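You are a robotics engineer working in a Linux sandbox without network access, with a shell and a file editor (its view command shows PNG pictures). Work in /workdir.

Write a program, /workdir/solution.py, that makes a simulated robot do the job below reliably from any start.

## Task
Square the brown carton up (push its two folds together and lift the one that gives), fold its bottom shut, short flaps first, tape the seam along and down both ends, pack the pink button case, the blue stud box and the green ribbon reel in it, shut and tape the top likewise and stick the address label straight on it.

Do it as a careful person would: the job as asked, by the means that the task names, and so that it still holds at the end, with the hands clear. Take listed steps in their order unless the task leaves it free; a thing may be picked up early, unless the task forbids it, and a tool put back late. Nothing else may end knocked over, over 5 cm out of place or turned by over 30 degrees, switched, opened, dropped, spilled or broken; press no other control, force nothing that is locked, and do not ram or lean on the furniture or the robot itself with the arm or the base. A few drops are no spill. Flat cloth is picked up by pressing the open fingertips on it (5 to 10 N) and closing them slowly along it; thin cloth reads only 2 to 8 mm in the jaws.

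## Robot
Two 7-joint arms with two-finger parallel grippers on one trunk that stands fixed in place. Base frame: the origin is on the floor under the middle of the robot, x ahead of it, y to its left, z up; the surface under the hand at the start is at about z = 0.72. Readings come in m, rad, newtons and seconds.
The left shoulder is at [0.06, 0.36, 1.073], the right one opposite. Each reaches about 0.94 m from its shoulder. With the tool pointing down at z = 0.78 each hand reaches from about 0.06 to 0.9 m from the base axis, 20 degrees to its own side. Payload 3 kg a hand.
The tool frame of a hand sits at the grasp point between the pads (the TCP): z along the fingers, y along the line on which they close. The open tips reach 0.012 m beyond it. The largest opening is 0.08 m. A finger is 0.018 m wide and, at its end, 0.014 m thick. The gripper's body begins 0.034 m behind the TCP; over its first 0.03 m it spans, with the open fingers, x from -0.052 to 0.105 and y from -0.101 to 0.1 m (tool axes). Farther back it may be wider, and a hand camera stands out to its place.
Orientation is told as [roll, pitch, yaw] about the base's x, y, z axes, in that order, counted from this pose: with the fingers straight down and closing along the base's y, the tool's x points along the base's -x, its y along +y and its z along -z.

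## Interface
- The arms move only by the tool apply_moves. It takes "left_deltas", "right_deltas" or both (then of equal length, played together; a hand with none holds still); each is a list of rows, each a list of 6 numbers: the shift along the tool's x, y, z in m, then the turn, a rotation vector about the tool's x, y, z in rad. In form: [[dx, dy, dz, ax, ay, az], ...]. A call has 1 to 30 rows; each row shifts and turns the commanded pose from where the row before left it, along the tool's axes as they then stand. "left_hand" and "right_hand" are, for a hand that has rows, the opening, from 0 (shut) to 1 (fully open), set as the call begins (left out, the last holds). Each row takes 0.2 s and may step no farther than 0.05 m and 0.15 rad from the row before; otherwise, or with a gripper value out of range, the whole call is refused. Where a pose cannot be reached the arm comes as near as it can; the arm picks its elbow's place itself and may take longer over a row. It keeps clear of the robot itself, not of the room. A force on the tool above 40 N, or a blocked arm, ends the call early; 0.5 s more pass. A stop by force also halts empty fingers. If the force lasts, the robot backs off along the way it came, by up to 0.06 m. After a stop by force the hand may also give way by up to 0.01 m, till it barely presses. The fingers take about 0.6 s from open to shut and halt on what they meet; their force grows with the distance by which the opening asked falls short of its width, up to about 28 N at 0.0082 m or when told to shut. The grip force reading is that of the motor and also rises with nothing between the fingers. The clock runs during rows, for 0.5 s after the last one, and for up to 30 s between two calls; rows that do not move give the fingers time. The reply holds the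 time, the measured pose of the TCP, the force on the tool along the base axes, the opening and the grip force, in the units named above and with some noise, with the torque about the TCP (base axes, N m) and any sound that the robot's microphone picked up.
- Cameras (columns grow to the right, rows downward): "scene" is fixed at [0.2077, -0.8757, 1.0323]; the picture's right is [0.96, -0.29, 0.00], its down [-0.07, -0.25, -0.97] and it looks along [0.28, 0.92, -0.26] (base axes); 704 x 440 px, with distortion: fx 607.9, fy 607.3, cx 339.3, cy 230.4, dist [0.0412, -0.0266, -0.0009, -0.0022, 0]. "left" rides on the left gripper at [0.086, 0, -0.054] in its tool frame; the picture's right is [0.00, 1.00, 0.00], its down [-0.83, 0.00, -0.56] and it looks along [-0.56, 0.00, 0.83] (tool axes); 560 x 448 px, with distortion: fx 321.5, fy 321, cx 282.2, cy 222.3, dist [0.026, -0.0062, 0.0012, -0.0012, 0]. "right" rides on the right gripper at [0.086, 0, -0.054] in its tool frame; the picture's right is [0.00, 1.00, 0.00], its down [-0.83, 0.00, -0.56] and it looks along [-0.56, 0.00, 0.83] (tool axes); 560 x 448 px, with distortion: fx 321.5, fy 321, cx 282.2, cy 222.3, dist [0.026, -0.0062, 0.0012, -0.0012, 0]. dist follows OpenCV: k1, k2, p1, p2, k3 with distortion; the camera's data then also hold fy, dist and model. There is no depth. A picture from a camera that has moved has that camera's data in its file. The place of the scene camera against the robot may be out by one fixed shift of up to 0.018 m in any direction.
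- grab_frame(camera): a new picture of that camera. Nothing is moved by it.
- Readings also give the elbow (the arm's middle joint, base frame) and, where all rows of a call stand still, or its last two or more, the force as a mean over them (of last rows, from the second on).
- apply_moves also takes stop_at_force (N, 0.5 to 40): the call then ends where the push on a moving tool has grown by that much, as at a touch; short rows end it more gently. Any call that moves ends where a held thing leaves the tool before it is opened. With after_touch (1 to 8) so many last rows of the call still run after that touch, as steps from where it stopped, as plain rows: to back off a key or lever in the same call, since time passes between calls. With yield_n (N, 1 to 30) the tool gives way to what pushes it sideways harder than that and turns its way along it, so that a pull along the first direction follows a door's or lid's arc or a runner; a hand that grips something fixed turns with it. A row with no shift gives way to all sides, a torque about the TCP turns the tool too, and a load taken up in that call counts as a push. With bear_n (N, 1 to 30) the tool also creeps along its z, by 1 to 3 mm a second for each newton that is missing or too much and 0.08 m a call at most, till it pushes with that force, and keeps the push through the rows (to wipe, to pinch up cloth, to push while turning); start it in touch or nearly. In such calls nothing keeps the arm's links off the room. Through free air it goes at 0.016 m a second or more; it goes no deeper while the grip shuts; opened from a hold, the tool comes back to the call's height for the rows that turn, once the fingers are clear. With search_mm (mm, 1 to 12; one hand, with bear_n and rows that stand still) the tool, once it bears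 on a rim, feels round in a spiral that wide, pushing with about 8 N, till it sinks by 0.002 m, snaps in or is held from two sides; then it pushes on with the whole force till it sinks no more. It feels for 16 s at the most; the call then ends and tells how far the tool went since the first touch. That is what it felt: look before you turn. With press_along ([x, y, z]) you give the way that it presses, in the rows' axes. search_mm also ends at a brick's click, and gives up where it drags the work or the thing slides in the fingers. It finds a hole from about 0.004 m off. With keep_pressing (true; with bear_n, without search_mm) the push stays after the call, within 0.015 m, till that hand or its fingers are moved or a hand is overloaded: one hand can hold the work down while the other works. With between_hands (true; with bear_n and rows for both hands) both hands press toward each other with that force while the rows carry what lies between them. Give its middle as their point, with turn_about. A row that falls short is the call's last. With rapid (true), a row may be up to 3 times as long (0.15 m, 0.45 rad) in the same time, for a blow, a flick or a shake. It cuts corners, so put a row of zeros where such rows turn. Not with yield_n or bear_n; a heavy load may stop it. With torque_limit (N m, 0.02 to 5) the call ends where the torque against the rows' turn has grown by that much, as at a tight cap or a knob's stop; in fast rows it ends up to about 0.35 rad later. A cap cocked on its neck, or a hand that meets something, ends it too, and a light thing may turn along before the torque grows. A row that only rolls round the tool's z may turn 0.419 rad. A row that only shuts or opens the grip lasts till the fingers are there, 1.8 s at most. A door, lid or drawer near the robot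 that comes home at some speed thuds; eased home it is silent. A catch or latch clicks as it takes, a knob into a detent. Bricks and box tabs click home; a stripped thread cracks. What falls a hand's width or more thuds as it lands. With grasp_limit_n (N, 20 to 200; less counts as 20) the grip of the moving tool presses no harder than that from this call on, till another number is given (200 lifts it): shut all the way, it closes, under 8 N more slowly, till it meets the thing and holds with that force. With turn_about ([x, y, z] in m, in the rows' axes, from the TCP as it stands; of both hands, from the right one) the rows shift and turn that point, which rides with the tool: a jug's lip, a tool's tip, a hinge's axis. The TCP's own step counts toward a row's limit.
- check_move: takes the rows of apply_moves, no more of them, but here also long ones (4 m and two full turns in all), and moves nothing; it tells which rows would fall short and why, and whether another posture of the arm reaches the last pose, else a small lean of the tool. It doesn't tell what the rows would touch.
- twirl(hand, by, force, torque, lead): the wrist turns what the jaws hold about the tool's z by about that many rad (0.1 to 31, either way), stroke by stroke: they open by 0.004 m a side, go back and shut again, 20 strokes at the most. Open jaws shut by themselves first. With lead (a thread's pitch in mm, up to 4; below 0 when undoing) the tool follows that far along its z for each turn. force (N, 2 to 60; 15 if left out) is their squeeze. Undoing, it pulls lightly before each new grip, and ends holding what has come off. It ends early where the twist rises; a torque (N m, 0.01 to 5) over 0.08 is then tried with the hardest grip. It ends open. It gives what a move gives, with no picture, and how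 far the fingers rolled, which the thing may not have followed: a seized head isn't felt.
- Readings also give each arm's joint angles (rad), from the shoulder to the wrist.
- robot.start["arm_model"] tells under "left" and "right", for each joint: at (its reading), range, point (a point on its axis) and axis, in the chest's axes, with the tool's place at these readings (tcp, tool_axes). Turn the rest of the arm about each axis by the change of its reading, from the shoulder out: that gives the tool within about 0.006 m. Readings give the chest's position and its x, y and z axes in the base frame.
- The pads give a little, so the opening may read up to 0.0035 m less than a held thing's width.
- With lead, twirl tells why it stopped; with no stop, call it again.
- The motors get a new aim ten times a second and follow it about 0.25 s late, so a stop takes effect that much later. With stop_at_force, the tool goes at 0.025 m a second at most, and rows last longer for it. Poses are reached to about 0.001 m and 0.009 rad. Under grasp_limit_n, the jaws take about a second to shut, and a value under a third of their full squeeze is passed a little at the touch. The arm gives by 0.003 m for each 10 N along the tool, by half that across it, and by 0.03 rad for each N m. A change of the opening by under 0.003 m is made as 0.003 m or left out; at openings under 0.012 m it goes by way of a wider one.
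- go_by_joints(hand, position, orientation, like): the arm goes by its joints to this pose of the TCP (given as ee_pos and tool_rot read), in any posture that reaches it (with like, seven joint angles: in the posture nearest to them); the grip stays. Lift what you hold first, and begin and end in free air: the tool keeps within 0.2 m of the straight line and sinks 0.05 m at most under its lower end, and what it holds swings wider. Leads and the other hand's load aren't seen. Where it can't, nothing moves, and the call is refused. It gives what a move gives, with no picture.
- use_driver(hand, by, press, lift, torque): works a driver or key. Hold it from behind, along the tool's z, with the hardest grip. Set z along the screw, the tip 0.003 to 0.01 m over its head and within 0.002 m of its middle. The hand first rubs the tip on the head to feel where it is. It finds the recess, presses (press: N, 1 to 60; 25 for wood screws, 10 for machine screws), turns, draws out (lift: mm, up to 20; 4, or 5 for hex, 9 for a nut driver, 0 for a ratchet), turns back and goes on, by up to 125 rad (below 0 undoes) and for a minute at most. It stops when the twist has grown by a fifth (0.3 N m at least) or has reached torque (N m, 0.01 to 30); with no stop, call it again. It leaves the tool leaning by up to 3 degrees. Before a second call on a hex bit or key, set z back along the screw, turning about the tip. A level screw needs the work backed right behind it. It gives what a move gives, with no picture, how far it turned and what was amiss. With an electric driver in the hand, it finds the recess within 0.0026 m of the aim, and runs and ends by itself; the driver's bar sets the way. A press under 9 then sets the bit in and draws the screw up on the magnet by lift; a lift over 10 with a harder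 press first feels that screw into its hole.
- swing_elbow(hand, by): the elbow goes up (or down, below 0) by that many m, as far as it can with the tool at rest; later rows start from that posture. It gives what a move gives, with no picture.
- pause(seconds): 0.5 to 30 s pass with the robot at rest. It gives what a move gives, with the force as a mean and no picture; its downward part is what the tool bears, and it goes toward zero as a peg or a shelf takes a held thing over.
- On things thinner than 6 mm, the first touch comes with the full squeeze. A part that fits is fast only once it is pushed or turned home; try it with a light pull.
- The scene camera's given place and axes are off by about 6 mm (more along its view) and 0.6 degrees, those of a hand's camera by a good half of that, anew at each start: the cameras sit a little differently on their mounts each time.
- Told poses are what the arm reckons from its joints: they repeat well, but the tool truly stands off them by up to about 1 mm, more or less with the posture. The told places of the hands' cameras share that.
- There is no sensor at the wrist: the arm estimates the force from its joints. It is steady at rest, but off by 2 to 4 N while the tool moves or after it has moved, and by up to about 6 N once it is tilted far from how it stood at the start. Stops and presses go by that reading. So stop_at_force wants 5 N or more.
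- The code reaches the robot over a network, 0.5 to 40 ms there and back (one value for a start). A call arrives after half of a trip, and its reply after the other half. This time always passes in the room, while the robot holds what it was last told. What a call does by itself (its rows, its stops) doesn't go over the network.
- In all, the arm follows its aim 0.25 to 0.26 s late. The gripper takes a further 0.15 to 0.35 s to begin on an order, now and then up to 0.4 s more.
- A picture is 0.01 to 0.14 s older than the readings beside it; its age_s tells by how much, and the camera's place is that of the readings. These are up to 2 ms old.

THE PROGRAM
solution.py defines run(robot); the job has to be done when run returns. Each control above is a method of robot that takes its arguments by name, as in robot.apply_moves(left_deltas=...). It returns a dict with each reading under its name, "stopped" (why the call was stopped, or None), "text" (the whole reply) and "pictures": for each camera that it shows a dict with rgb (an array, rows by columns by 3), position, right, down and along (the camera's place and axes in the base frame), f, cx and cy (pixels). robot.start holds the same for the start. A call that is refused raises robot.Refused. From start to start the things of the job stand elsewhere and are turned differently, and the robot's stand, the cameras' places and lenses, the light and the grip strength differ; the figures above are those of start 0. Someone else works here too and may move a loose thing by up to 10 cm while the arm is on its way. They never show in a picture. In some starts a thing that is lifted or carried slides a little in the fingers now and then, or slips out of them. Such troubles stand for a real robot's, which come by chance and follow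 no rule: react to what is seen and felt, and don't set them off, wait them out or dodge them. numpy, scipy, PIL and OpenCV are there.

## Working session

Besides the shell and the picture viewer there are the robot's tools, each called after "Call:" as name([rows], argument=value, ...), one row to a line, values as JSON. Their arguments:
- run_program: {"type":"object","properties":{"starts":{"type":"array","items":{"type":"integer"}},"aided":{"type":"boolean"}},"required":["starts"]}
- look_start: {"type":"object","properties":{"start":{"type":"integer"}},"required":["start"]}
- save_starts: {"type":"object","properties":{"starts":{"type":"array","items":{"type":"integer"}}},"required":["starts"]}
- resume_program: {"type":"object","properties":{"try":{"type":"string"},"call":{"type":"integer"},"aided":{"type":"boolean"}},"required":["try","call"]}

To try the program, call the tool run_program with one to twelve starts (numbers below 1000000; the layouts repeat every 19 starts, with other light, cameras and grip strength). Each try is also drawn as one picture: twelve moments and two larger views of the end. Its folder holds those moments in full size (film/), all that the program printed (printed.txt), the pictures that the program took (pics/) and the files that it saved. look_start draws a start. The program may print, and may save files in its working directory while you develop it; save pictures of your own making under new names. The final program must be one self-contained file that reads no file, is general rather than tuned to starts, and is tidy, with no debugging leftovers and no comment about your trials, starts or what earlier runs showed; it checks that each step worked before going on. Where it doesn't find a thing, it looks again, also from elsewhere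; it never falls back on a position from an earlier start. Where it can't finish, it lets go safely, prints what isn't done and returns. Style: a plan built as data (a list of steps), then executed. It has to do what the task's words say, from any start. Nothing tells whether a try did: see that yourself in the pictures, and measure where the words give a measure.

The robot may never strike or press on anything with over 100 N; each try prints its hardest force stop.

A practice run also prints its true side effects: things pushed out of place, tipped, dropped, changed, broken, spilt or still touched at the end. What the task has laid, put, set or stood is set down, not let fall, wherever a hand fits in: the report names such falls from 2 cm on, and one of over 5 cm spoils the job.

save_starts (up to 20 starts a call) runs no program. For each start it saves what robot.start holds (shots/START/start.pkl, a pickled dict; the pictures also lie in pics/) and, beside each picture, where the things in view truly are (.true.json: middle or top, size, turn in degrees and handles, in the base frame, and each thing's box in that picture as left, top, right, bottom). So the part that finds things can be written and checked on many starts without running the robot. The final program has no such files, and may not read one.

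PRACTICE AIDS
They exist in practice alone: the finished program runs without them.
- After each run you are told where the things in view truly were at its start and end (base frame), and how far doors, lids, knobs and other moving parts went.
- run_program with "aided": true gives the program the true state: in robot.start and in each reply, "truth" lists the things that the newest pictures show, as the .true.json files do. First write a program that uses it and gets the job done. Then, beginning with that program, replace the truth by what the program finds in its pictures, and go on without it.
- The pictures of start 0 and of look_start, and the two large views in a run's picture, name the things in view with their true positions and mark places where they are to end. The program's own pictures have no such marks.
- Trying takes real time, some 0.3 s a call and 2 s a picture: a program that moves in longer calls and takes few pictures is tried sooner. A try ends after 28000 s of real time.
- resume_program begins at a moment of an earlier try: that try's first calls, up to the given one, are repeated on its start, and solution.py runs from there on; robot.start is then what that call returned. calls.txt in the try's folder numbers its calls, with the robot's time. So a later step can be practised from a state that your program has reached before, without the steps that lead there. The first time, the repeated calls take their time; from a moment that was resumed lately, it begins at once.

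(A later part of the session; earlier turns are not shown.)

```bash
cd /workdir; cat > /tmp/t2.py <<'E'
import json,pickle,glob
T={}
for i in range(19):
    d={}
    for f in glob.glob(f'shots/{i}/pics/*.true.json'):
        for t in json.load(open(f))['things']: d[t['name']]=t
    T[i]=d
for i in (6,8):
  for n,t in sorted(T[i].items()):
    t=dict(t); t.pop('box',None); print(t)
  print()
for i in range(19):
    d=T[i]
    print(i,[ (n[13:],d[n].get('pivot'),d[n].get('now')) for n in ['brown carton back wall','brown carton right wall','brown carton left wall'] if n in d], d.get('leaflet',{}).get('centre'),d.get('leaflet',{}).get('yaw'))
E
python3 /tmp/t2.py
```

```text
{'name': 'address label', 'centre': [0.563, 0.157, 0.795], 'size': [0.076, 0.114, 0.0], 'yaw': -103.0, 'tilt': 0, 'foot_top_z': [0.794, 0.796]}
{'name': 'blue stud box', 'centre': [0.411, 0.108, 0.736], 'size': [0.085, 0.05, 0.032], 'yaw': -97.0, 'tilt': 0, 'foot_top_z': [0.72, 0.752]}
{'name': 'brown carton', 'centre': [0.436, -0.077, 0.722], 'size': [0.21, 0.096, 0.004], 'yaw': -85.0, 'tilt': 0, 'foot_top_z': [0.72, 0.723]}
{'name': 'brown carton back bottom flap', 'centre': [0.364, -0.223, 0.731], 'handles': [[0.339, -0.259, 0.731]], 'moves': 'turns', 'axis': [0.08, -1.0, 0.0], 'pivot': [0.399, -0.22, 0.731], 'now': 0.0, 'shut_open': [90.0, 0.0]}
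{'name': 'brown carton back top flap', 'centre': [0.531, -0.209, 0.731], 'handles': [[0.558, -0.207, 0.731]], 'moves': 'turns', 'axis': [-0.08, 1.0, 0.0], 'pivot': [0.495, -0.212, 0.731], 'now': 0.0, 'shut_open': [90.0, 0.0]}
{'name': 'brown carton back wall', 'centre': [0.447, -0.216, 0.731], 'moves': 'turns', 'axis': [-1.0, -0.08, 0.0], 'pivot': [0.456, -0.321, 0.729], 'now': 178.0, 'shut_open': [90.0, 0.0]}
{'name': 'brown carton front bottom flap', 'centre': [0.353, -0.083, 0.722], 'handles': [[0.323, -0.052, 0.722]], 'moves': 'turns', 'axis': [-0.08, 1.0, 0.0], 'pivot': [0.388, -0.08, 0.722], 'now': 0.0, 'shut_open': [90.0, 0.0]}
{'name': 'brown carton front top flap', 'centre': [0.52, -0.07, 0.722], 'handles': [[0.547, -0.068, 0.722]], 'moves': 'turns', 'axis': [0.08, -1.0, 0.0], 'pivot': [0.484, -0.073, 0.722], 'now': 0.0, 'shut_open': [90.0, 0.0]}
{'name': 'brown carton inside', 'top': [0.394, -0.08, 0.793], 'size': [0.198, 0.128], 'yaw': -85.0}
{'name': 'brown carton left top flap', 'centre': [0.513, -0.035, 0.728], 'handles': [[0.54, -0.033, 0.728]], 'moves': 'turns', 'axis': [-0.08, 1.0, -0.03], 'pivot': [0.477, -0.038, 0.728], 'now': 0.0, 'shut_open': [90.0, 0.0]}
{'name': 'brown carton left wall', 'centre': [0.433, -0.042, 0.728], 'moves': 'turns', 'axis': [-1.0, -0.08, 0.0], 'pivot': [0.439, -0.111, 0.729], 'now': 2.0, 'shut_open': [90.0, 0.0]}
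{'name': 'green ribbon reel', 'centre': [0.607, 0.01, 0.734], 'size': [0.056, 0.056, 0.028], 'yaw': -70.0, 'tilt': 0, 'foot_top_z': [0.72, 0.748]}
{'name': 'label feeder', 'centre': [0.588, 0.151, 0.757], 'size': [0.12, 0.118, 0.075], 'yaw': -103.0, 'tilt': 0, 'foot_top_z': [0.72, 0.795]}
{'name': 'leaflet', 'centre': [0.743, -0.16, 0.853], 'size': [0.42, 0.193, 0.265], 'yaw': -90.0, 'tilt': 0, 'foot_top_z': [0.72, 0.985]}
{'name': 'pink button case', 'centre': [0.322, 0.16, 0.735], 'size': [0.08, 0.052, 0.03], 'yaw': 89.0, 'tilt': 0, 'foot_top_z': [0.72, 0.75]}
{'name': 'red tape gun', 'centre': [0.555, -0.458, 0.749], 'size': [0.307, 0.125, 0.058], 'yaw': -2.0, 'tilt': 0, 'foot_top_z': [0.72, 0.778], 'handles': [[0.46, -0.472, 0.749]]}

{'name': 'address label', 'centre': [0.553, 0.198, 0.795], 'size': [0.076, 0.114, 0.0], 'yaw': -106.0, 'tilt': 0, 'foot_top_z': [0.794, 0.796]}
{'name': 'blue stud box', 'centre': [0.434, 0.137, 0.736], 'size': [0.085, 0.05, 0.032], 'yaw': -11.0, 'tilt': 0, 'foot_top_z': [0.72, 0.752]}
{'name': 'brown carton', 'centre': [0.363, -0.041, 0.722], 'size': [0.21, 0.096, 0.004], 'yaw': -88.0, 'tilt': 0, 'foot_top_z': [0.72, 0.723]}
{'name': 'brown carton back bottom flap', 'centre': [0.285, -0.184, 0.731], 'handles': [[0.259, -0.219, 0.731]], 'moves': 'turns', 'axis': [0.04, -1.0, 0.0], 'pivot': [0.32, -0.182, 0.731], 'now': 0.0, 'shut_open': [90.0, 0.0]}
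{'name': 'brown carton back top flap', 'centre': [0.452, -0.177, 0.731], 'handles': [[0.479, -0.176, 0.731]], 'moves': 'turns', 'axis': [-0.04, 1.0, 0.0], 'pivot': [0.416, -0.179, 0.731], 'now': 0.0, 'shut_open': [90.0, 0.0]}
{'name': 'brown carton back wall', 'centre': [0.368, -0.181, 0.731], 'moves': 'turns', 'axis': [-1.0, -0.04, 0.0], 'pivot': [0.372, -0.286, 0.729], 'now': 178.0, 'shut_open': [90.0, 0.0]}
{'name': 'brown carton front bottom flap', 'centre': [0.279, -0.044, 0.722], 'handles': [[0.251, -0.011, 0.722]], 'moves': 'turns', 'axis': [-0.04, 1.0, 0.0], 'pivot': [0.315, -0.043, 0.722], 'now': 0.0, 'shut_open': [90.0, 0.0]}
{'name': 'brown carton front top flap', 'centre': [0.447, -0.038, 0.722], 'handles': [[0.474, -0.037, 0.722]], 'moves': 'turns', 'axis': [0.04, -1.0, 0.0], 'pivot': [0.411, -0.039, 0.722], 'now': 0.0, 'shut_open': [90.0, 0.0]}
{'name': 'brown carton inside', 'top': [0.321, -0.042, 0.793], 'size': [0.198, 0.128], 'yaw': -88.0}
{'name': 'brown carton left top flap', 'centre': [0.441, -0.003, 0.728], 'handles': [[0.469, -0.002, 0.728]], 'moves': 'turns', 'axis': [-0.04, 1.0, -0.03], 'pivot': [0.406, -0.004, 0.728], 'now': 0.0, 'shut_open': [90.0, 0.0]}
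{'name': 'brown carton left wall', 'centre': [0.362, -0.006, 0.728], 'moves': 'turns', 'axis': [-1.0, -0.04, 0.0], 'pivot': [0.364, -0.076, 0.729], 'now': 2.0, 'shut_open': [90.0, 0.0]}
{'name': 'green ribbon reel', 'centre': [0.577, -0.101, 0.734], 'size': [0.056, 0.056, 0.028], 'yaw': -7.0, 'tilt': 0, 'foot_top_z': [0.72, 0.748]}
{'name': 'label feeder', 'centre': [0.578, 0.191, 0.757], 'size': [0.12, 0.118, 0.075], 'yaw': -106.0, 'tilt': 0, 'foot_top_z': [0.72, 0.795]}
{'name': 'leaflet', 'centre': [0.743, -0.11, 0.853], 'size': [0.42, 0.193, 0.265], 'yaw': -90.0, 'tilt': 0, 'foot_top_z': [0.72, 0.985]}
{'name': 'pink button case', 'centre': [0.306, 0.15, 0.735], 'size': [0.08, 0.052, 0.03], 'yaw': 86.0, 'tilt': 0, 'foot_top_z': [0.72, 0.75]}
{'name': 'red tape gun', 'centre': [0.467, -0.401, 0.749], 'size': [0.307, 0.125, 0.058], 'yaw': 3.0, 'tilt': 0, 'foot_top_z': [0.72, 0.778], 'handles': [[0.375, -0.423, 0.749]]}

0 [('back wall', [0.427, -0.365, 0.729], 178.0), ('right wall', [0.427, -0.225, 0.723], 2.0), ('left wall', [0.427, -0.155, 0.729], 2.0)] None None
1 [('back wall', [0.49, -0.344, 0.729], 178.0), ('left wall', [0.439, -0.14, 0.729], 2.0)] [0.793, -0.16, 0.853] -90.0
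2 [('back wall', [0.407, -0.361, 0.729], 178.0)] [0.73, -0.221, 0.853] -90.0
3 [('back wall', [0.328, -0.403, 0.729], 178.0), ('left wall', [0.39, -0.203, 0.729], 2.0)] [0.743, -0.26, 0.853] -90.0
4 [('back wall', [0.381, -0.316, 0.729], 178.0), ('left wall', [0.464, -0.123, 0.729], 2.0)] [0.793, -0.16, 0.853] -90.0
5 [('back wall', [0.368, -0.448, 0.729], 178.0), ('left wall', [0.345, -0.239, 0.729], 2.0)] None None
6 [('back wall', [0.456, -0.321, 0.729], 178.0), ('left wall', [0.439, -0.111, 0.729], 2.0)] [0.743, -0.16, 0.853] -90.0
7 [('back wall', [0.532, -0.351, 0.729], 178.0), ('left wall', [0.519, -0.142, 0.729], 2.0)] None None
8 [('back wall', [0.372, -0.286, 0.729], 178.0), ('left wall', [0.364, -0.076, 0.729], 2.0)] [0.743, -0.11, 0.853] -90.0
9 [('back wall', [0.596, -0.363, 0.729], 178.0), ('left wall', [0.502, -0.175, 0.729], 2.0)] [0.828, -0.256, 0.853] -94.0
10 [('back wall', [0.425, -0.437, 0.729], 178.0), ('left wall', [0.421, -0.227, 0.729], 2.0)] None None
11 [('back wall', [0.495, -0.389, 0.729], 178.0), ('left wall', [0.489, -0.179, 0.729], 2.0)] [0.843, -0.21, 0.853] -90.0
12 [('back wall', [0.555, -0.442, 0.729], 178.0), ('left wall', [0.509, -0.237, 0.729], 2.0)] None None
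13 [('back wall', [0.639, -0.442, 0.729], 178.0), ('left wall', [0.557, -0.249, 0.729], 2.0)] None None
14 [('back wall', [0.427, -0.365, 0.729], 178.0), ('left wall', [0.427, -0.155, 0.729], 2.0)] [0.743, -0.21, 0.853] -90.0
15 [('back wall', [0.377, -0.477, 0.729], 178.0), ('left wall', [0.364, -0.267, 0.729], 2.0)] [0.743, -0.31, 0.853] -90.0
16 [('back wall', [0.425, -0.349, 0.729], 178.0), ('left wall', [0.401, -0.14, 0.729], 2.0)] [0.743, -0.16, 0.853] -90.0
17 [('back wall', [0.43, -0.37, 0.729], 178.0)] [0.743, -0.21, 0.853] -90.0
18 [('back wall', [0.514, -0.403, 0.729], 178.0)] [0.746, -0.242, 0.853] -91.0
```

Call:
look_start(start=6)

```text
t: 0.0
left_ee_pos: [0.4768, 0.2318, 1.0597]
left_tool_rot: [0.0, -0.002, 0.005]
left_wrist_force: [0.0, 0.0, 0.0]
left_wrist_torque: [0.0, 0.0, 0.0]
left_finger_gap: 0.08
left_gripper_force: 0.0
left_joint angles: [0.155, -0.326, 0.138, 2.449, 0.051, 1.014, 0.264]
left_elbow: [0.035, 0.353, 1.399]
right_ee_pos: [0.6441, -0.2352, 1.0178]
right_tool_rot: [0.0, 0.0, 0.0]
right_wrist_force: [0.0, 0.0, 0.0]
right_wrist_torque: [0.0, 0.0, 0.0]
right_finger_gap: 0.08
right_gripper_force: 0.2
right_joint angles: [0.131, 0.199, 0.084, 1.955, -0.019, 0.99, 0.223]
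right_elbow: [0.2012, -0.334, 1.3669]
chest position: [0.0, -0.0003, 1.0731]
chest axes: [[1.0, 0.0004, 0.0], [-0.0004, 1.0, 0.0], [0.0, 0.0, 1.0]]
pictures: runs/002_start6/pics/000_scene.png, runs/002_start6/pics/000_right.png, runs/002_start6/pics/000_left.png
```

```bash
cd /workdir; python3 -c "
import cv2,numpy as np
im=cv2.imread('shots/0/pics/000_scene.png')[70:360,430:704]
cv2.imwrite('/tmp/a.png',cv2.resize(im,None,fx=4,fy=4,interpolation=cv2.INTER_CUBIC))
ims=[cv2.imread(f'shots/{i}/pics/000_right.png') for i in (1,2,5,6,10,12)]
cv2.imwrite('/tmp/b.png',np.vstack([np.hstack(ims[:3]),np.hstack(ims[3:])]))
"
```

```text
(no output)
```

View /tmp/a.png

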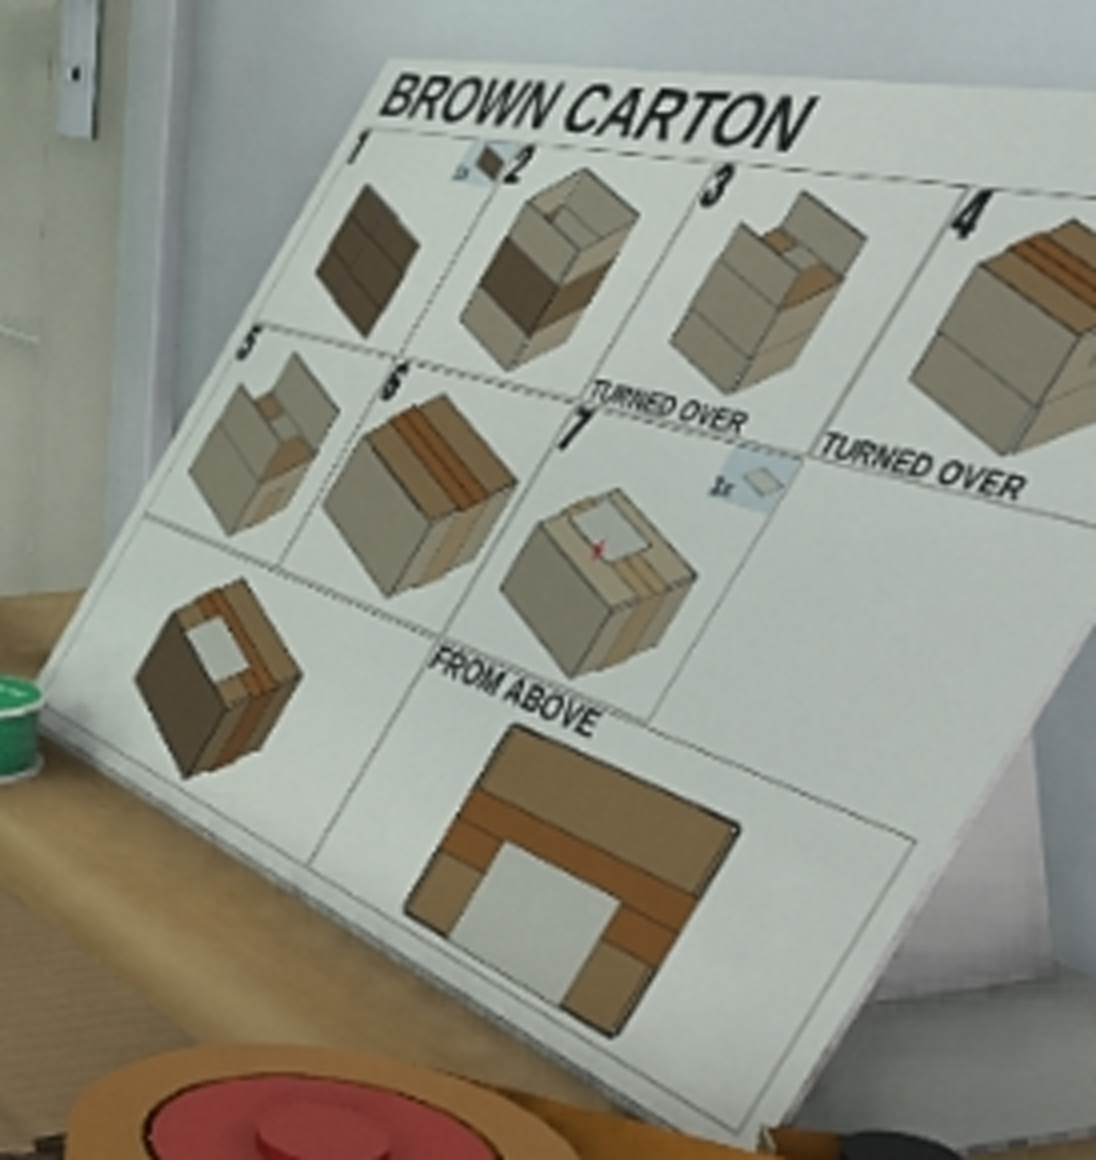

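View /tmp/b.png

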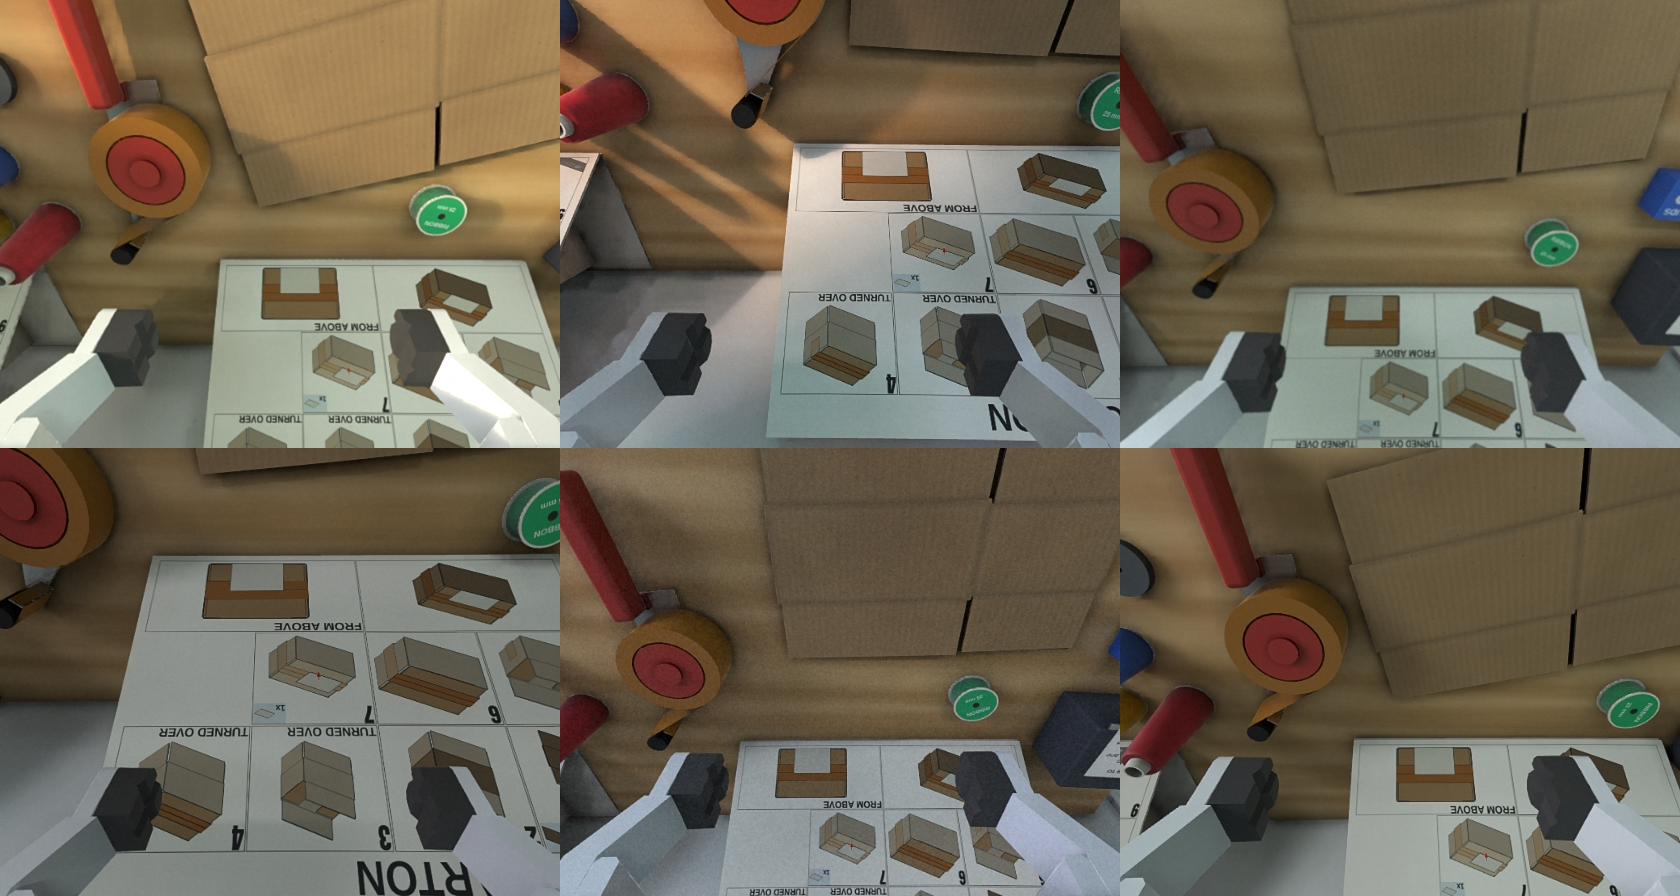

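View /workdir/runs/002_start6/pics/000_scene.png

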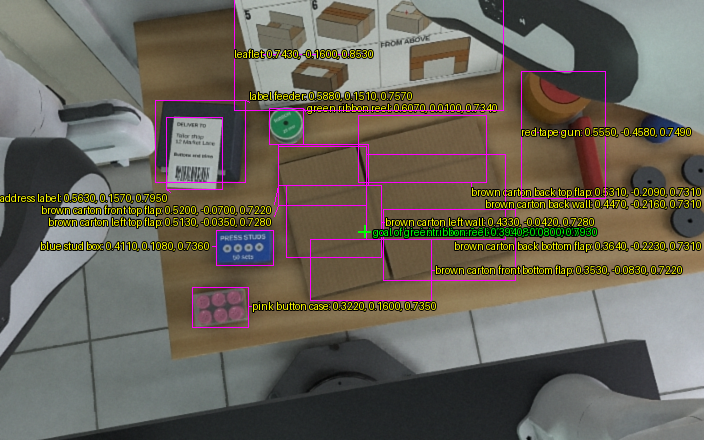

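```bash
mkdir -p /workdir/dev && cd /workdir/dev; pip list 2>/dev/null | head -40; python3 --version; which gcc g++ cc
cat > lib0.py <<'E'
import math, time, json, pickle
import numpy as np
import cv2
from scipy.spatial.transform import Rotation as Rot
np.set_printoptions(precision=4, suppress=True, linewidth=160)
R0 = np.diag([-1.0, 1.0, -1.0])
def V(*a): return np.array(a, float)
def unit(v):
    v = np.asarray(v, float); return v / np.linalg.norm(v)
def rot(axis, deg): return Rot.from_rotvec(unit(axis) * math.radians(deg)).as_matrix()
def rpy(r, p, y): return Rot.from_euler('xyz', [r, p, y], degrees=True).as_matrix() @ R0
def frame(z, x):
    z = unit(z); x = unit(np.asarray(x, float) - z * np.dot(x, z))
    return np.column_stack([x, np.cross(z, x), z])
def look(eye, target, xdir):
    """tool pose whose camera sits at eye and looks at target"""
    a = unit(np.asarray(target) - eye)
    C = frame(a, xdir)
    R = C @ rot([0, 1, 0], 34.1)
    return np.asarray(eye) - R @ V(0.086, 0, -0.054), R

class Bot:
    def __init__(s, robot):
        s.r = robot; s.last = robot.start; s.n = 0
        s.cmd = {h: s.pose(h) for h in ('left', 'right')}
        s.truth = {}
    def pose(s, h):
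        return np.array(s.last[h + '_ee_pos'], float), Rot.from_euler('xyz', s.last[h + '_tool_rot']).as_matrix() @ R0
    def force(s, h): return np.array(s.last[h + '_wrist_force'])
    def note(s, rep):
        s.last = rep; s.n += 1
        for t in rep.get('truth', []) or []: s.truth[t['name']] = t
        return rep
    def path(s, left=None, right=None, lh=None, rh=None, step=0.04, turn=0.13, hold=0, **kw):
        ways = {h: w for h, w in (('left', left), ('right', right)) if w is not None}
        n = max(len(w) for w in ways.values())
        cur = {h: s.cmd[h] for h in ways}
        seq = {h: [] for h in ways}
        for i in range(n):
            tg = {h: w[min(i, len(w) - 1)] for h, w in ways.items()}
            k = 1
            for h in ways:
                k = max(k, math.ceil(np.linalg.norm(tg[h][0] - cur[h][0]) / step - 1e-6), math.ceil(Rot.from_matrix(cur[h][1].T @ tg[h][1]).magnitude() / turn - 1e-6))
            for h in ways:
                rv = Rot.from_matrix(cur[h][1].T @ tg[h][1]).as_rotvec()
                for j in range(1, k + 1):
                    seq[h].append((cur[h][0] + (tg[h][0] - cur[h][0]) * j / k, cur[h][1] @ Rot.from_rotvec(rv * j / k).as_matrix()))
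                cur[h] = tg[h]
        for h in ways: seq[h] += [seq[h][-1]] * hold
        N = len(next(iter(seq.values())))
        for a in range(0, N, 30):
            args = dict(kw)
            for h in ways:
                rows = []; p, R = s.cmd[h]
                for q, Q in seq[h][a:a + 30]:
                    rows.append([float(v) for v in np.r_[R.T @ (q - p), Rot.from_matrix(R.T @ Q).as_rotvec()]]); p, R = q, Q
                args[h + '_deltas'] = rows; s.cmd[h] = (p, R)
            if lh is not None and 'left' in ways: args['left_hand'] = lh
            if rh is not None and 'right' in ways: args['right_hand'] = rh
            rep = s.note(s.r.apply_moves(**args))
            if rep['stopped'] or 'bear_n' in kw or 'yield_n' in kw:
                for h in ways: s.cmd[h] = s.pose(h)
            if rep['stopped']:
                print('  STOP', s.n, rep['stopped']); break
        for h in ways:
            p, R = s.pose(h)
            e = p - s.cmd[h][0]; ea = Rot.from_matrix(R.T @ s.cmd[h][1]).magnitude()
            print(f"  [{s.n}] t={rep['t']:.1f} {h} p={p} err={np.round(e*1000,1)} {math.degrees(ea):.1f}deg F={s.force(h)} gap={rep[h+'_finger_gap']} q={rep[h+'_joint angles']}")
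        return rep
    def go(s, h, p, R=None, g=None, **kw):
        R = s.cmd[h][1] if R is None else R
        return s.path(**{h: [(np.asarray(p, float), R)], h[0] + 'h': g}, **kw)
    def grip(s, h, g, n=4, **kw):
        return s.path(**{h: [s.cmd[h]], h[0] + 'h': g}, hold=n - 1, **kw)
    def joints(s, h, p, R, like=None):
        a = dict(hand=h, position=[float(v) for v in p], orientation=[float(v) for v in Rot.from_matrix(R @ R0.T).as_euler('xyz')])
        if like is not None: a['like'] = [float(v) for v in like]
        rep = s.note(s.r.go_by_joints(**a)); s.cmd[h] = s.pose(h)
        print(f"  [{s.n}] t={rep['t']:.1f} J {h} p={s.pose(h)[0]} q={rep[h+'_joint angles']} {rep['stopped']}")
        return rep
    def pic(s, cam):
        rep = s.note(s.r.grab_frame(camera=cam)); return rep['pictures'][cam]
    def angles(s):
        return {n[13:]: t['now'] for n, t in sorted(s.truth.items()) if n.startswith('brown') and 'now' in t}
E
cat > e1.py <<'E'
def run(robot):
    b = Bot(robot)
    import os; print(os.getcwd(), [m for m in dir(robot) if not m.startswith('_')])
    g = V(0.555, -0.458, 0.749)
    t0 = time.time()
    r = b.go('right', b.cmd['right'][0] + V(-0.1, -0.1, 0)); print(r['text'], list(r), list(r['pictures']), time.time() - t0)
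    views = [(g + V(-0.02, 0, 0.26), g + V(0, 0, 0), V(-1, 0, 0)),
             (g + V(0.07, 0, 0.19), g + V(0.08, 0, 0), V(-1, 0, 0)),
             (g + V(-0.04, 0.02, 0.19), g + V(-0.0, 0.02, 0), V(-1, 0, 0)),
             (g + V(0.04, 0.19, 0.13), g + V(0.05, 0, 0), V(0, 1, 0)),
             (g + V(0.04, 0.19, 0.09), g + V(0.05, 0, 0), V(0, 1, 0)),
             (g + V(-0.08, 0.17, 0.11), g + V(0.03, 0, 0), V(-0.5, 1, 0)),
             ]
    for eye, tg, xd in views:
        p, R = look(eye, tg, xd)
        print(p)
        b.go('right', p, R); b.pic('right')
    print(b.last['text'])
    b.go('right', V(0.45, -0.3, 1.0), rpy(0, 0, 0))
    p, R = look(V(0.50, -0.16, 1.02), V(0.743, -0.16, 0.853), V(-1, 0, -1))
    print(p, R)
    b.go('right', V(0.43, -0.16, 0.97), rpy(0, -25, 0)); b.pic('right')
    b.go('left', V(0.45, 0.16, 0.9), rpy(0, 0, 0)); b.pic('left')
    b.go('left', V(0.45, 0.16, 0.80), rpy(0, -20, 0)); b.pic('left')
    b.pic('scene')
E
cat lib0.py e1.py > ../solution.py
```

```text
Python 3.13.15which: no gcc in (/usr/local/sbin:/usr/local/bin:/usr/sbin:/usr/bin:/sbin:/bin)
which: no g++ in (/usr/local/sbin:/usr/local/bin:/usr/sbin:/usr/bin:/sbin:/bin)
which: no cc in (/usr/local/sbin:/usr/local/bin:/usr/sbin:/usr/bin:/sbin:/bin)
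```

Call:
run_program(starts=[6], aided=true)

```text
start 6: the program ran to its end; ended at 21 s after 21 calls; force stops 0; side effects: none; picture: runs/003_start6/film.png
truly, at the start (base frame, m): brown carton middle [0.436, -0.077, 0.722], turned -85.0 degrees; pink button case middle [0.322, 0.16, 0.735], turned 89.0 degrees; brown carton inside top [0.394, -0.08, 0.793], turned -85.0 degrees; blue stud box middle [0.411, 0.108, 0.736], turned -97.0 degrees; green ribbon reel middle [0.607, 0.01, 0.734], turned -70.0 degrees; address label middle [0.563, 0.157, 0.795], turned -103.0 degrees; leaflet middle [0.743, -0.16, 0.853], turned -90.0 degrees; brown carton back top flap middle [0.531, -0.209, 0.731], turned to 0.0 degrees (shut 90.0, open 0.0); label feeder middle [0.588, 0.151, 0.757], turned -103.0 degrees; brown carton back wall middle [0.447, -0.216, 0.731], turned to 178.0 degrees (shut 90.0, open 0.0); red tape gun middle [0.555, -0.458, 0.749], turned -2.0 degrees; brown carton front top flap middle [0.52, -0.07, 0.722], turned to 0.0 degrees (shut 90.0, open 0.0); brown carton left top flap middle [0.513, -0.035, 0.728], turned to 0.0 degrees (shut 90.0, open 0.0); brown carton back bottom flap middle [0.364, -0.223, 0.731], turned to 0.0 degrees (shut 90.0, open 0.0); brown carton left wall middle [0.433, -0.042, 0.728], turned to 2.0 degrees (shut 90.0, open 0.0); brown carton front bottom flap middle [0.353, -0.083, 0.722], turned to 0.0 degrees (shut 90.0, open 0.0)
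truly, at the end (base frame, m): brown carton middle [0.436, -0.077, 0.722], turned -85.0 degrees; pink button case middle [0.322, 0.16, 0.735], turned 89.0 degrees; brown carton inside top [0.394, -0.08, 0.793], turned -85.0 degrees; blue stud box middle [0.411, 0.108, 0.736], turned -97.0 degrees; green ribbon reel middle [0.607, 0.01, 0.734], turned -70.0 degrees; address label middle [0.563, 0.157, 0.795], turned -103.0 degrees; label feeder middle [0.588, 0.151, 0.757], turned -103.0 degrees; brown carton left wall middle [0.433, -0.042, 0.728], turned to 2.0 degrees (shut 90.0, open 0.0); brown carton left top flap middle [0.513, -0.035, 0.728], turned to 0.0 degrees (shut 90.0, open 0.0); brown carton left bottom flap middle [0.354, -0.048, 0.728], turned to 0.0 degrees (shut 90.0, open 0.0); brown carton back wall middle [0.447, -0.216, 0.731], turned to 178.0 degrees (shut 90.0, open 0.0); brown carton front top flap middle [0.52, -0.07, 0.722], turned to 0.0 degrees (shut 90.0, open 0.0); brown carton back bottom flap middle [0.364, -0.223, 0.731], turned to 0.0 degrees (shut 90.0, open 0.0); brown carton back top flap middle [0.531, -0.209, 0.731], turned to 0.0 degrees (shut 90.0, open 0.0); brown carton front bottom flap middle [0.353, -0.083, 0.722], turned to 0.0 degrees (shut 90.0, open 0.0); leaflet middle [0.743, -0.16, 0.853], turned -90.0 degrees
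truly, parts that move: brown carton back top flap turns from 90 (shut) to 0 (open) degrees: 0 at the start, 0 to 0 on the way, 0 at the end; brown carton back wall turns from 90 (shut) to 0 (open) degrees: 178 at the start, 178 to 178 on the way, 178 at the end; brown carton front top flap turns from 90 (shut) to 0 (open) degrees: 0 at the start, 0 to 0 on the way, 0 at the end; brown carton left top flap turns from 90 (shut) to 0 (open) degrees: 0 at the start, 0 to 0 on the way, 0 at the end; brown carton back bottom flap turns from 90 (shut) to 0 (open) degrees: 0 at the start, 0 to 0 on the way, 0 at the end; brown carton left wall turns from 90 (shut) to 0 (open) degrees: 2 at the start, 2 to 2 on the way, 2 at the end; brown carton front bottom flap turns from 90 (shut) to 0 (open) degrees: 0 at the start, 0 to 0 on the way, 0 at the end; brown carton right top flap turns from 90 (shut) to 0 (open) degrees: -0 at the start, -0 to -0 on the way, -0 at the end
.3578, 1.3971]
right joints allow a turn about the tool's z of: [1.92, -3.665]
chest position: [0.0002, -0.0001, 1.0731]
chest axes: [[1.0, -0.0001, -0.0002], [0.0001, 1.0, -0.0002], [0.0002, 0.0002, 1.0]] ['stopped', 'text', 't', 'left_ee_pos', 'left_tool_rot', 'left_wrist_force', 'left_wrist_torque', 'left_finger_gap', 'left_gripper_force', 'left_joint angles', 'left_elbow', 'right_ee_pos', 'right_tool_rot', 'right_wrist_force', 'right_wrist_torque', 'right_finger_gap', 'right_gripper_force', 'right_joint angles', 'right_elbow', "right joints allow a turn about the tool's z of", 'chest position', 'chest axes', 'truth', 'pictures'] [] 1.1510887145996094
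[ 0.5829 -0.458   0.9195]
  [2] t=2.9 right p=[ 0.5829 -0.4577  0.9199] err=[-0.   0.3  0.4] 0.2deg F=[-0.5  0.4  1.6] gap=0.08 q=[-0.073, 0.44, -0.094, 1.824, -0.045, 1.395, -0.148]
[ 0.6708 -0.458   0.8483]
  [4] t=4.1 right p=[ 0.6713 -0.4585  0.8492] err=[ 0.5 -0.5  0.9] 0.0deg F=[-0.2 -1.6  2. ] gap=0.08 q=[-0.08, 0.829, -0.077, 1.36, -0.021, 1.491, -0.141]
[ 0.5742 -0.438   0.8565]
  [6] t=6.0 right p=[ 0.5745 -0.4377  0.8561] err=[ 0.3  0.3 -0.4] 0.1deg F=[ 0.1 -1.1  2.2] gap=0.08 q=[-0.061, 0.44, -0.077, 2.012, -0.023, 1.077, -0.122]
[ 0.5964 -0.3678  0.8602]
  [8] t=10.2 right p=[ 0.5963 -0.3678  0.8605] err=[-0.1 -0.   0.3] 0.2deg F=[-0.3 -0.5  1.8] gap=0.08 q=[0.616, 0.365, -0.564, 2.297, -0.387, 0.52, 2.007]
[ 0.5953 -0.3695  0.836 ]
  [10] t=11.2 right p=[ 0.5946 -0.3699  0.8358] err=[-0.7 -0.4 -0.2] 0.2deg F=[-0.1 -0.5  2. ] gap=0.08 q=[0.925, 0.559, -0.827, 2.293, -0.309, 0.469, 2.058]
[ 0.5219 -0.3776  0.8497]
  [12] t=12.9 right p=[ 0.5216 -0.3783  0.8494] err=[-0.3 -0.7 -0.3] 0.1deg F=[-0.2 -0.8  3. ] gap=0.08 q=[1.203, 0.468, -1.173, 2.704, -0.436, -0.112, 1.744]
taken
  [14] t=15.7 right p=[ 0.4489 -0.3005  0.9999] err=[-1.1 -0.5 -0.1] 0.4deg F=[-1.8  0.9  1.5] gap=0.08 q=[2.564, 0.492, -2.409, 2.646, 0.419, 0.915, -0.169]
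[ 0.5998 -0.16    1.0011] [[-0.931   0.      0.3649]
 [ 0.      1.      0.    ]
 [-0.3649  0.     -0.931 ]]
  [15] t=17.3 right p=[ 0.4294 -0.1606  0.9702] err=[-0.6 -0.6  0.2] 0.3deg F=[-0.3  0.2  1.4] gap=0.08 q=[2.639, 0.719, -1.878, 2.786, 1.012, 0.442, -0.105]
  [17] t=18.9 left p=[0.4499 0.1596 0.9009] err=[-0.1 -0.4  0.9] 0.3deg F=[-1.1  0.1  1.3] gap=0.08 q=[0.215, -0.016, 0.262, 2.602, 0.003, 0.555, 0.478]
  [19] t=20.9 left p=[0.4499 0.1606 0.8001] err=[-0.1  0.6  0.1] 0.3deg F=[ 0.1 -1.4  0.3] gap=0.08 q=[1.321, 0.562, -0.986, 2.536, -1.379, -0.307, 1.911]
```

```bash
cd /workdir/runs/003_start6; ls . pics film; cat calls.txt | cut -c1-200; head -30 printed.txt
```

```text
.:
calls.txt
film
film.png
pics
printed.txt
solution.py

film:
00_0s.png
01_0s.png
02_6s.png
03_6s.png
04_11s.png
05_11s.png
06_17s.png
07_17s.png
08_21s.png
09_21s.png
10_21s.png
11_21s.png

pics:
000_left.json
000_left.png
000_right.json
000_right.png
000_scene.json
000_scene.png
003_right.json
003_right.png
005_right.json
005_right.png
008_right.json
008_right.png
010_right.json
010_right.png
013_right.json
013_right.png
015_right.json
015_right.png
019_right.json
019_right.png
021_left.json
021_left.png
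023_left.json
023_left.png
024_scene.json
024_scene.png
1 1.4 s apply_moves
2 2.9 s apply_moves
3 2.9 s grab_frame
4 4.1 s apply_moves
5 4.1 s grab_frame
6 6.0 s apply_moves
7 6.1 s grab_frame
8 10.2 s apply_moves
9 10.2 s grab_frame
10 11.2 s apply_moves
11 11.2 s grab_frame
12 12.9 s apply_moves
13 12.9 s grab_frame
14 15.7 s apply_moves
15 17.3 s apply_moves
16 17.4 s grab_frame
17 18.9 s apply_moves
18 19.0 s grab_frame
19 20.9 s apply_moves
20 20.9 s grab_frame
21 20.9 s grab_frame
/workdir/runs/003_start6 ['Refused', 'start']
  [1] t=1.4 right p=[ 0.5434 -0.3349  1.0172] err=[-0.7  0.3 -0.6] 0.3deg F=[-1.1  0.2  2.2] gap=0.08 q=[0.042, -0.124, 0.009, 2.363, 0.003, 0.901, 0.047]
t: 1.4
left_ee_pos: [0.477, 0.232, 1.0596]
left_tool_rot: [0.0, -0.002, 0.005]
left_wrist_force: [1.1, -0.8, 0.1]
left_wrist_torque: [-0.03, 0.19, 0.03]
left_finger_gap: 0.08
left_gripper_force: 0.0
left_joint angles: [0.155, -0.326, 0.136, 2.449, 0.051, 1.014, 0.264]
left_elbow: [0.035, 0.353, 1.399]
right_ee_pos: [0.5434, -0.3349, 1.0172]
right_tool_rot: [0.002, -0.004, 0.002]
right_wrist_force: [-1.1, 0.2, 2.2]
right_wrist_torque: [-0.08, 0.0, -0.13]
right_finger_gap: 0.08
right_gripper_force: 0.1
right_joint angles: [0.042, -0.124, 0.009, 2.363, 0.003, 0.901, 0.047]
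right_elbow: [0.103, -0.3578, 1.3971]
right joints allow a turn about the tool's z of: [1.92, -3.665]
chest position: [0.0002, -0.0001, 1.0731]
chest axes: [[1.0, -0.0001, -0.0002], [0.0001, 1.0, -0.0002], [0.0002, 0.0002, 1.0]] ['stopped', 'text', 't', 'left_ee_pos', 'left_tool_rot', 'left_wrist_force', 'left_wrist_torque', 'left_finger_gap', 'left_gripper_force', 'left_joint angles', 'left_elbow', 'right_ee_pos', 'right_tool_rot', 'right_wrist_force', 'right_wrist_torque', 'right_finger_gap', 'right_gripper_force', 'right_joint angles', 'right_elbow', "right joints allow a turn about the tool's z of", 'chest position', 'chest axes', 'truth', 'pictures'] [] 1.1510887145996094
[ 0.5829 -0.458   0.9195]
  [2] t=2.9 right p=[ 0.5829 -0.4577  0.9199] err=[-0.   0.3  0.4] 0.2deg F=[-0.5  0.4  1.6] gap=0.08 q=[-0.073, 0.44, -0.094, 1.824, -0.045, 1.395, -0.148]
[ 0.6708 -0.458   0.8483]
  [4] t=4.1 right p=[ 0.6713 -0.4585  0.8492] err=[ 0.5 -0.5  0.9] 0.0deg F=[-0.2 -1.6  2. ] gap=0.08 q=[-0.08, 0.829, -0.077, 1.36, -0.021, 1.491, -0.141]
[ 0.5742 -0.438   0.8565]
  [6] t=6.0 right p=[ 0.5745 -0.4377  0.8561] err=[ 0.3  0.3 -0.4] 0.1deg F=[ 0.1 -1.1  2.2] gap=0.08 q=[-0.061, 0.44, -0.077, 2.012, -0.023, 1.077, -0.122]
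[ 0.5964 -0.3678  0.8602]
  [8] t=10.2 right p=[ 0.5963 -0.3678  0.8605] err=[-0.1 -0.   0.3] 0.2deg F=[-0.3 -0.5  1.8] gap=0.08 q=[0.616, 0.365, -0.564, 2.297, -0.387, 0.52, 2.007]
```

View /workdir/runs/003_start6/film.png

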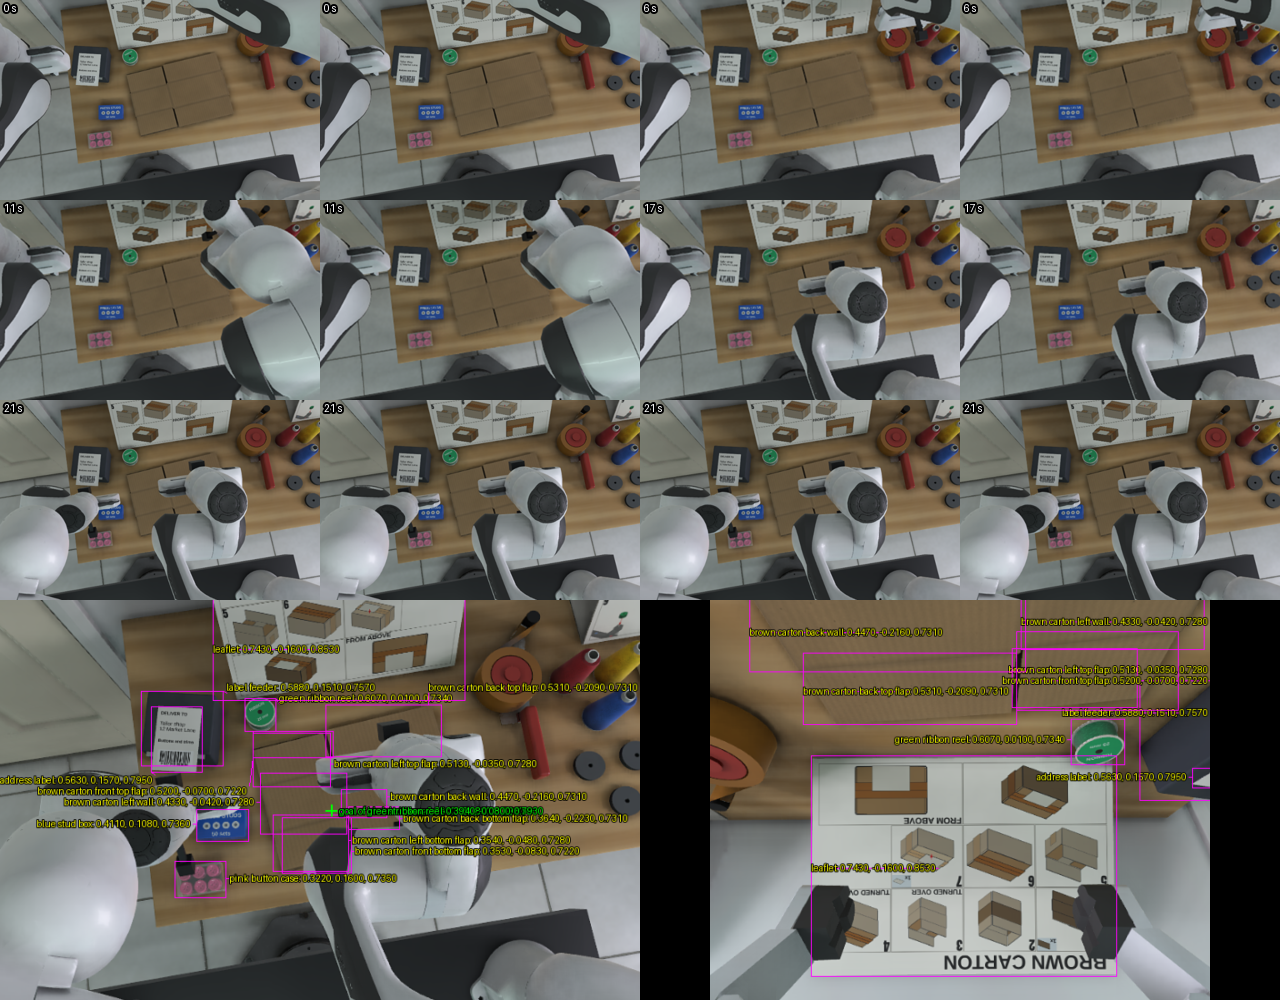

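```bash
cd /workdir/dev; cat > mont.py <<'E'
import sys,cv2,numpy as np
# mont.py out cols scale files...
out,cols,sc=sys.argv[1],int(sys.argv[2]),float(sys.argv[3])
ims=[]
for f in sys.argv[4:]:
    im=cv2.imread(f); im=cv2.resize(im,None,fx=sc,fy=sc,interpolation=cv2.INTER_CUBIC if sc>1 else cv2.INTER_AREA)
    cv2.putText(im,f.split('/')[-1],(4,14),0,0.5,(0,255,255),1); ims.append(im)
h=max(i.shape[0] for i in ims); w=max(i.shape[1] for i in ims)
n=-(-len(ims)//cols)
M=np.zeros((n*h,cols*w,3),np.uint8)
for k,i in enumerate(ims): M[k//cols*h:k//cols*h+i.shape[0],k%cols*w:k%cols*w+i.shape[1]]=i
cv2.imwrite(out,M)
E
cd ../runs/003_start6/pics; python3 /workdir/dev/mont.py /tmp/a.png 2 1.5 003_right.png 005_right.png 008_right.png 010_right.png;  python3 /workdir/dev/mont.py /tmp/b.png 2 1.5 013_right.png 015_right.png 021_left.png 023_left.png
```

```text
(no output)
```

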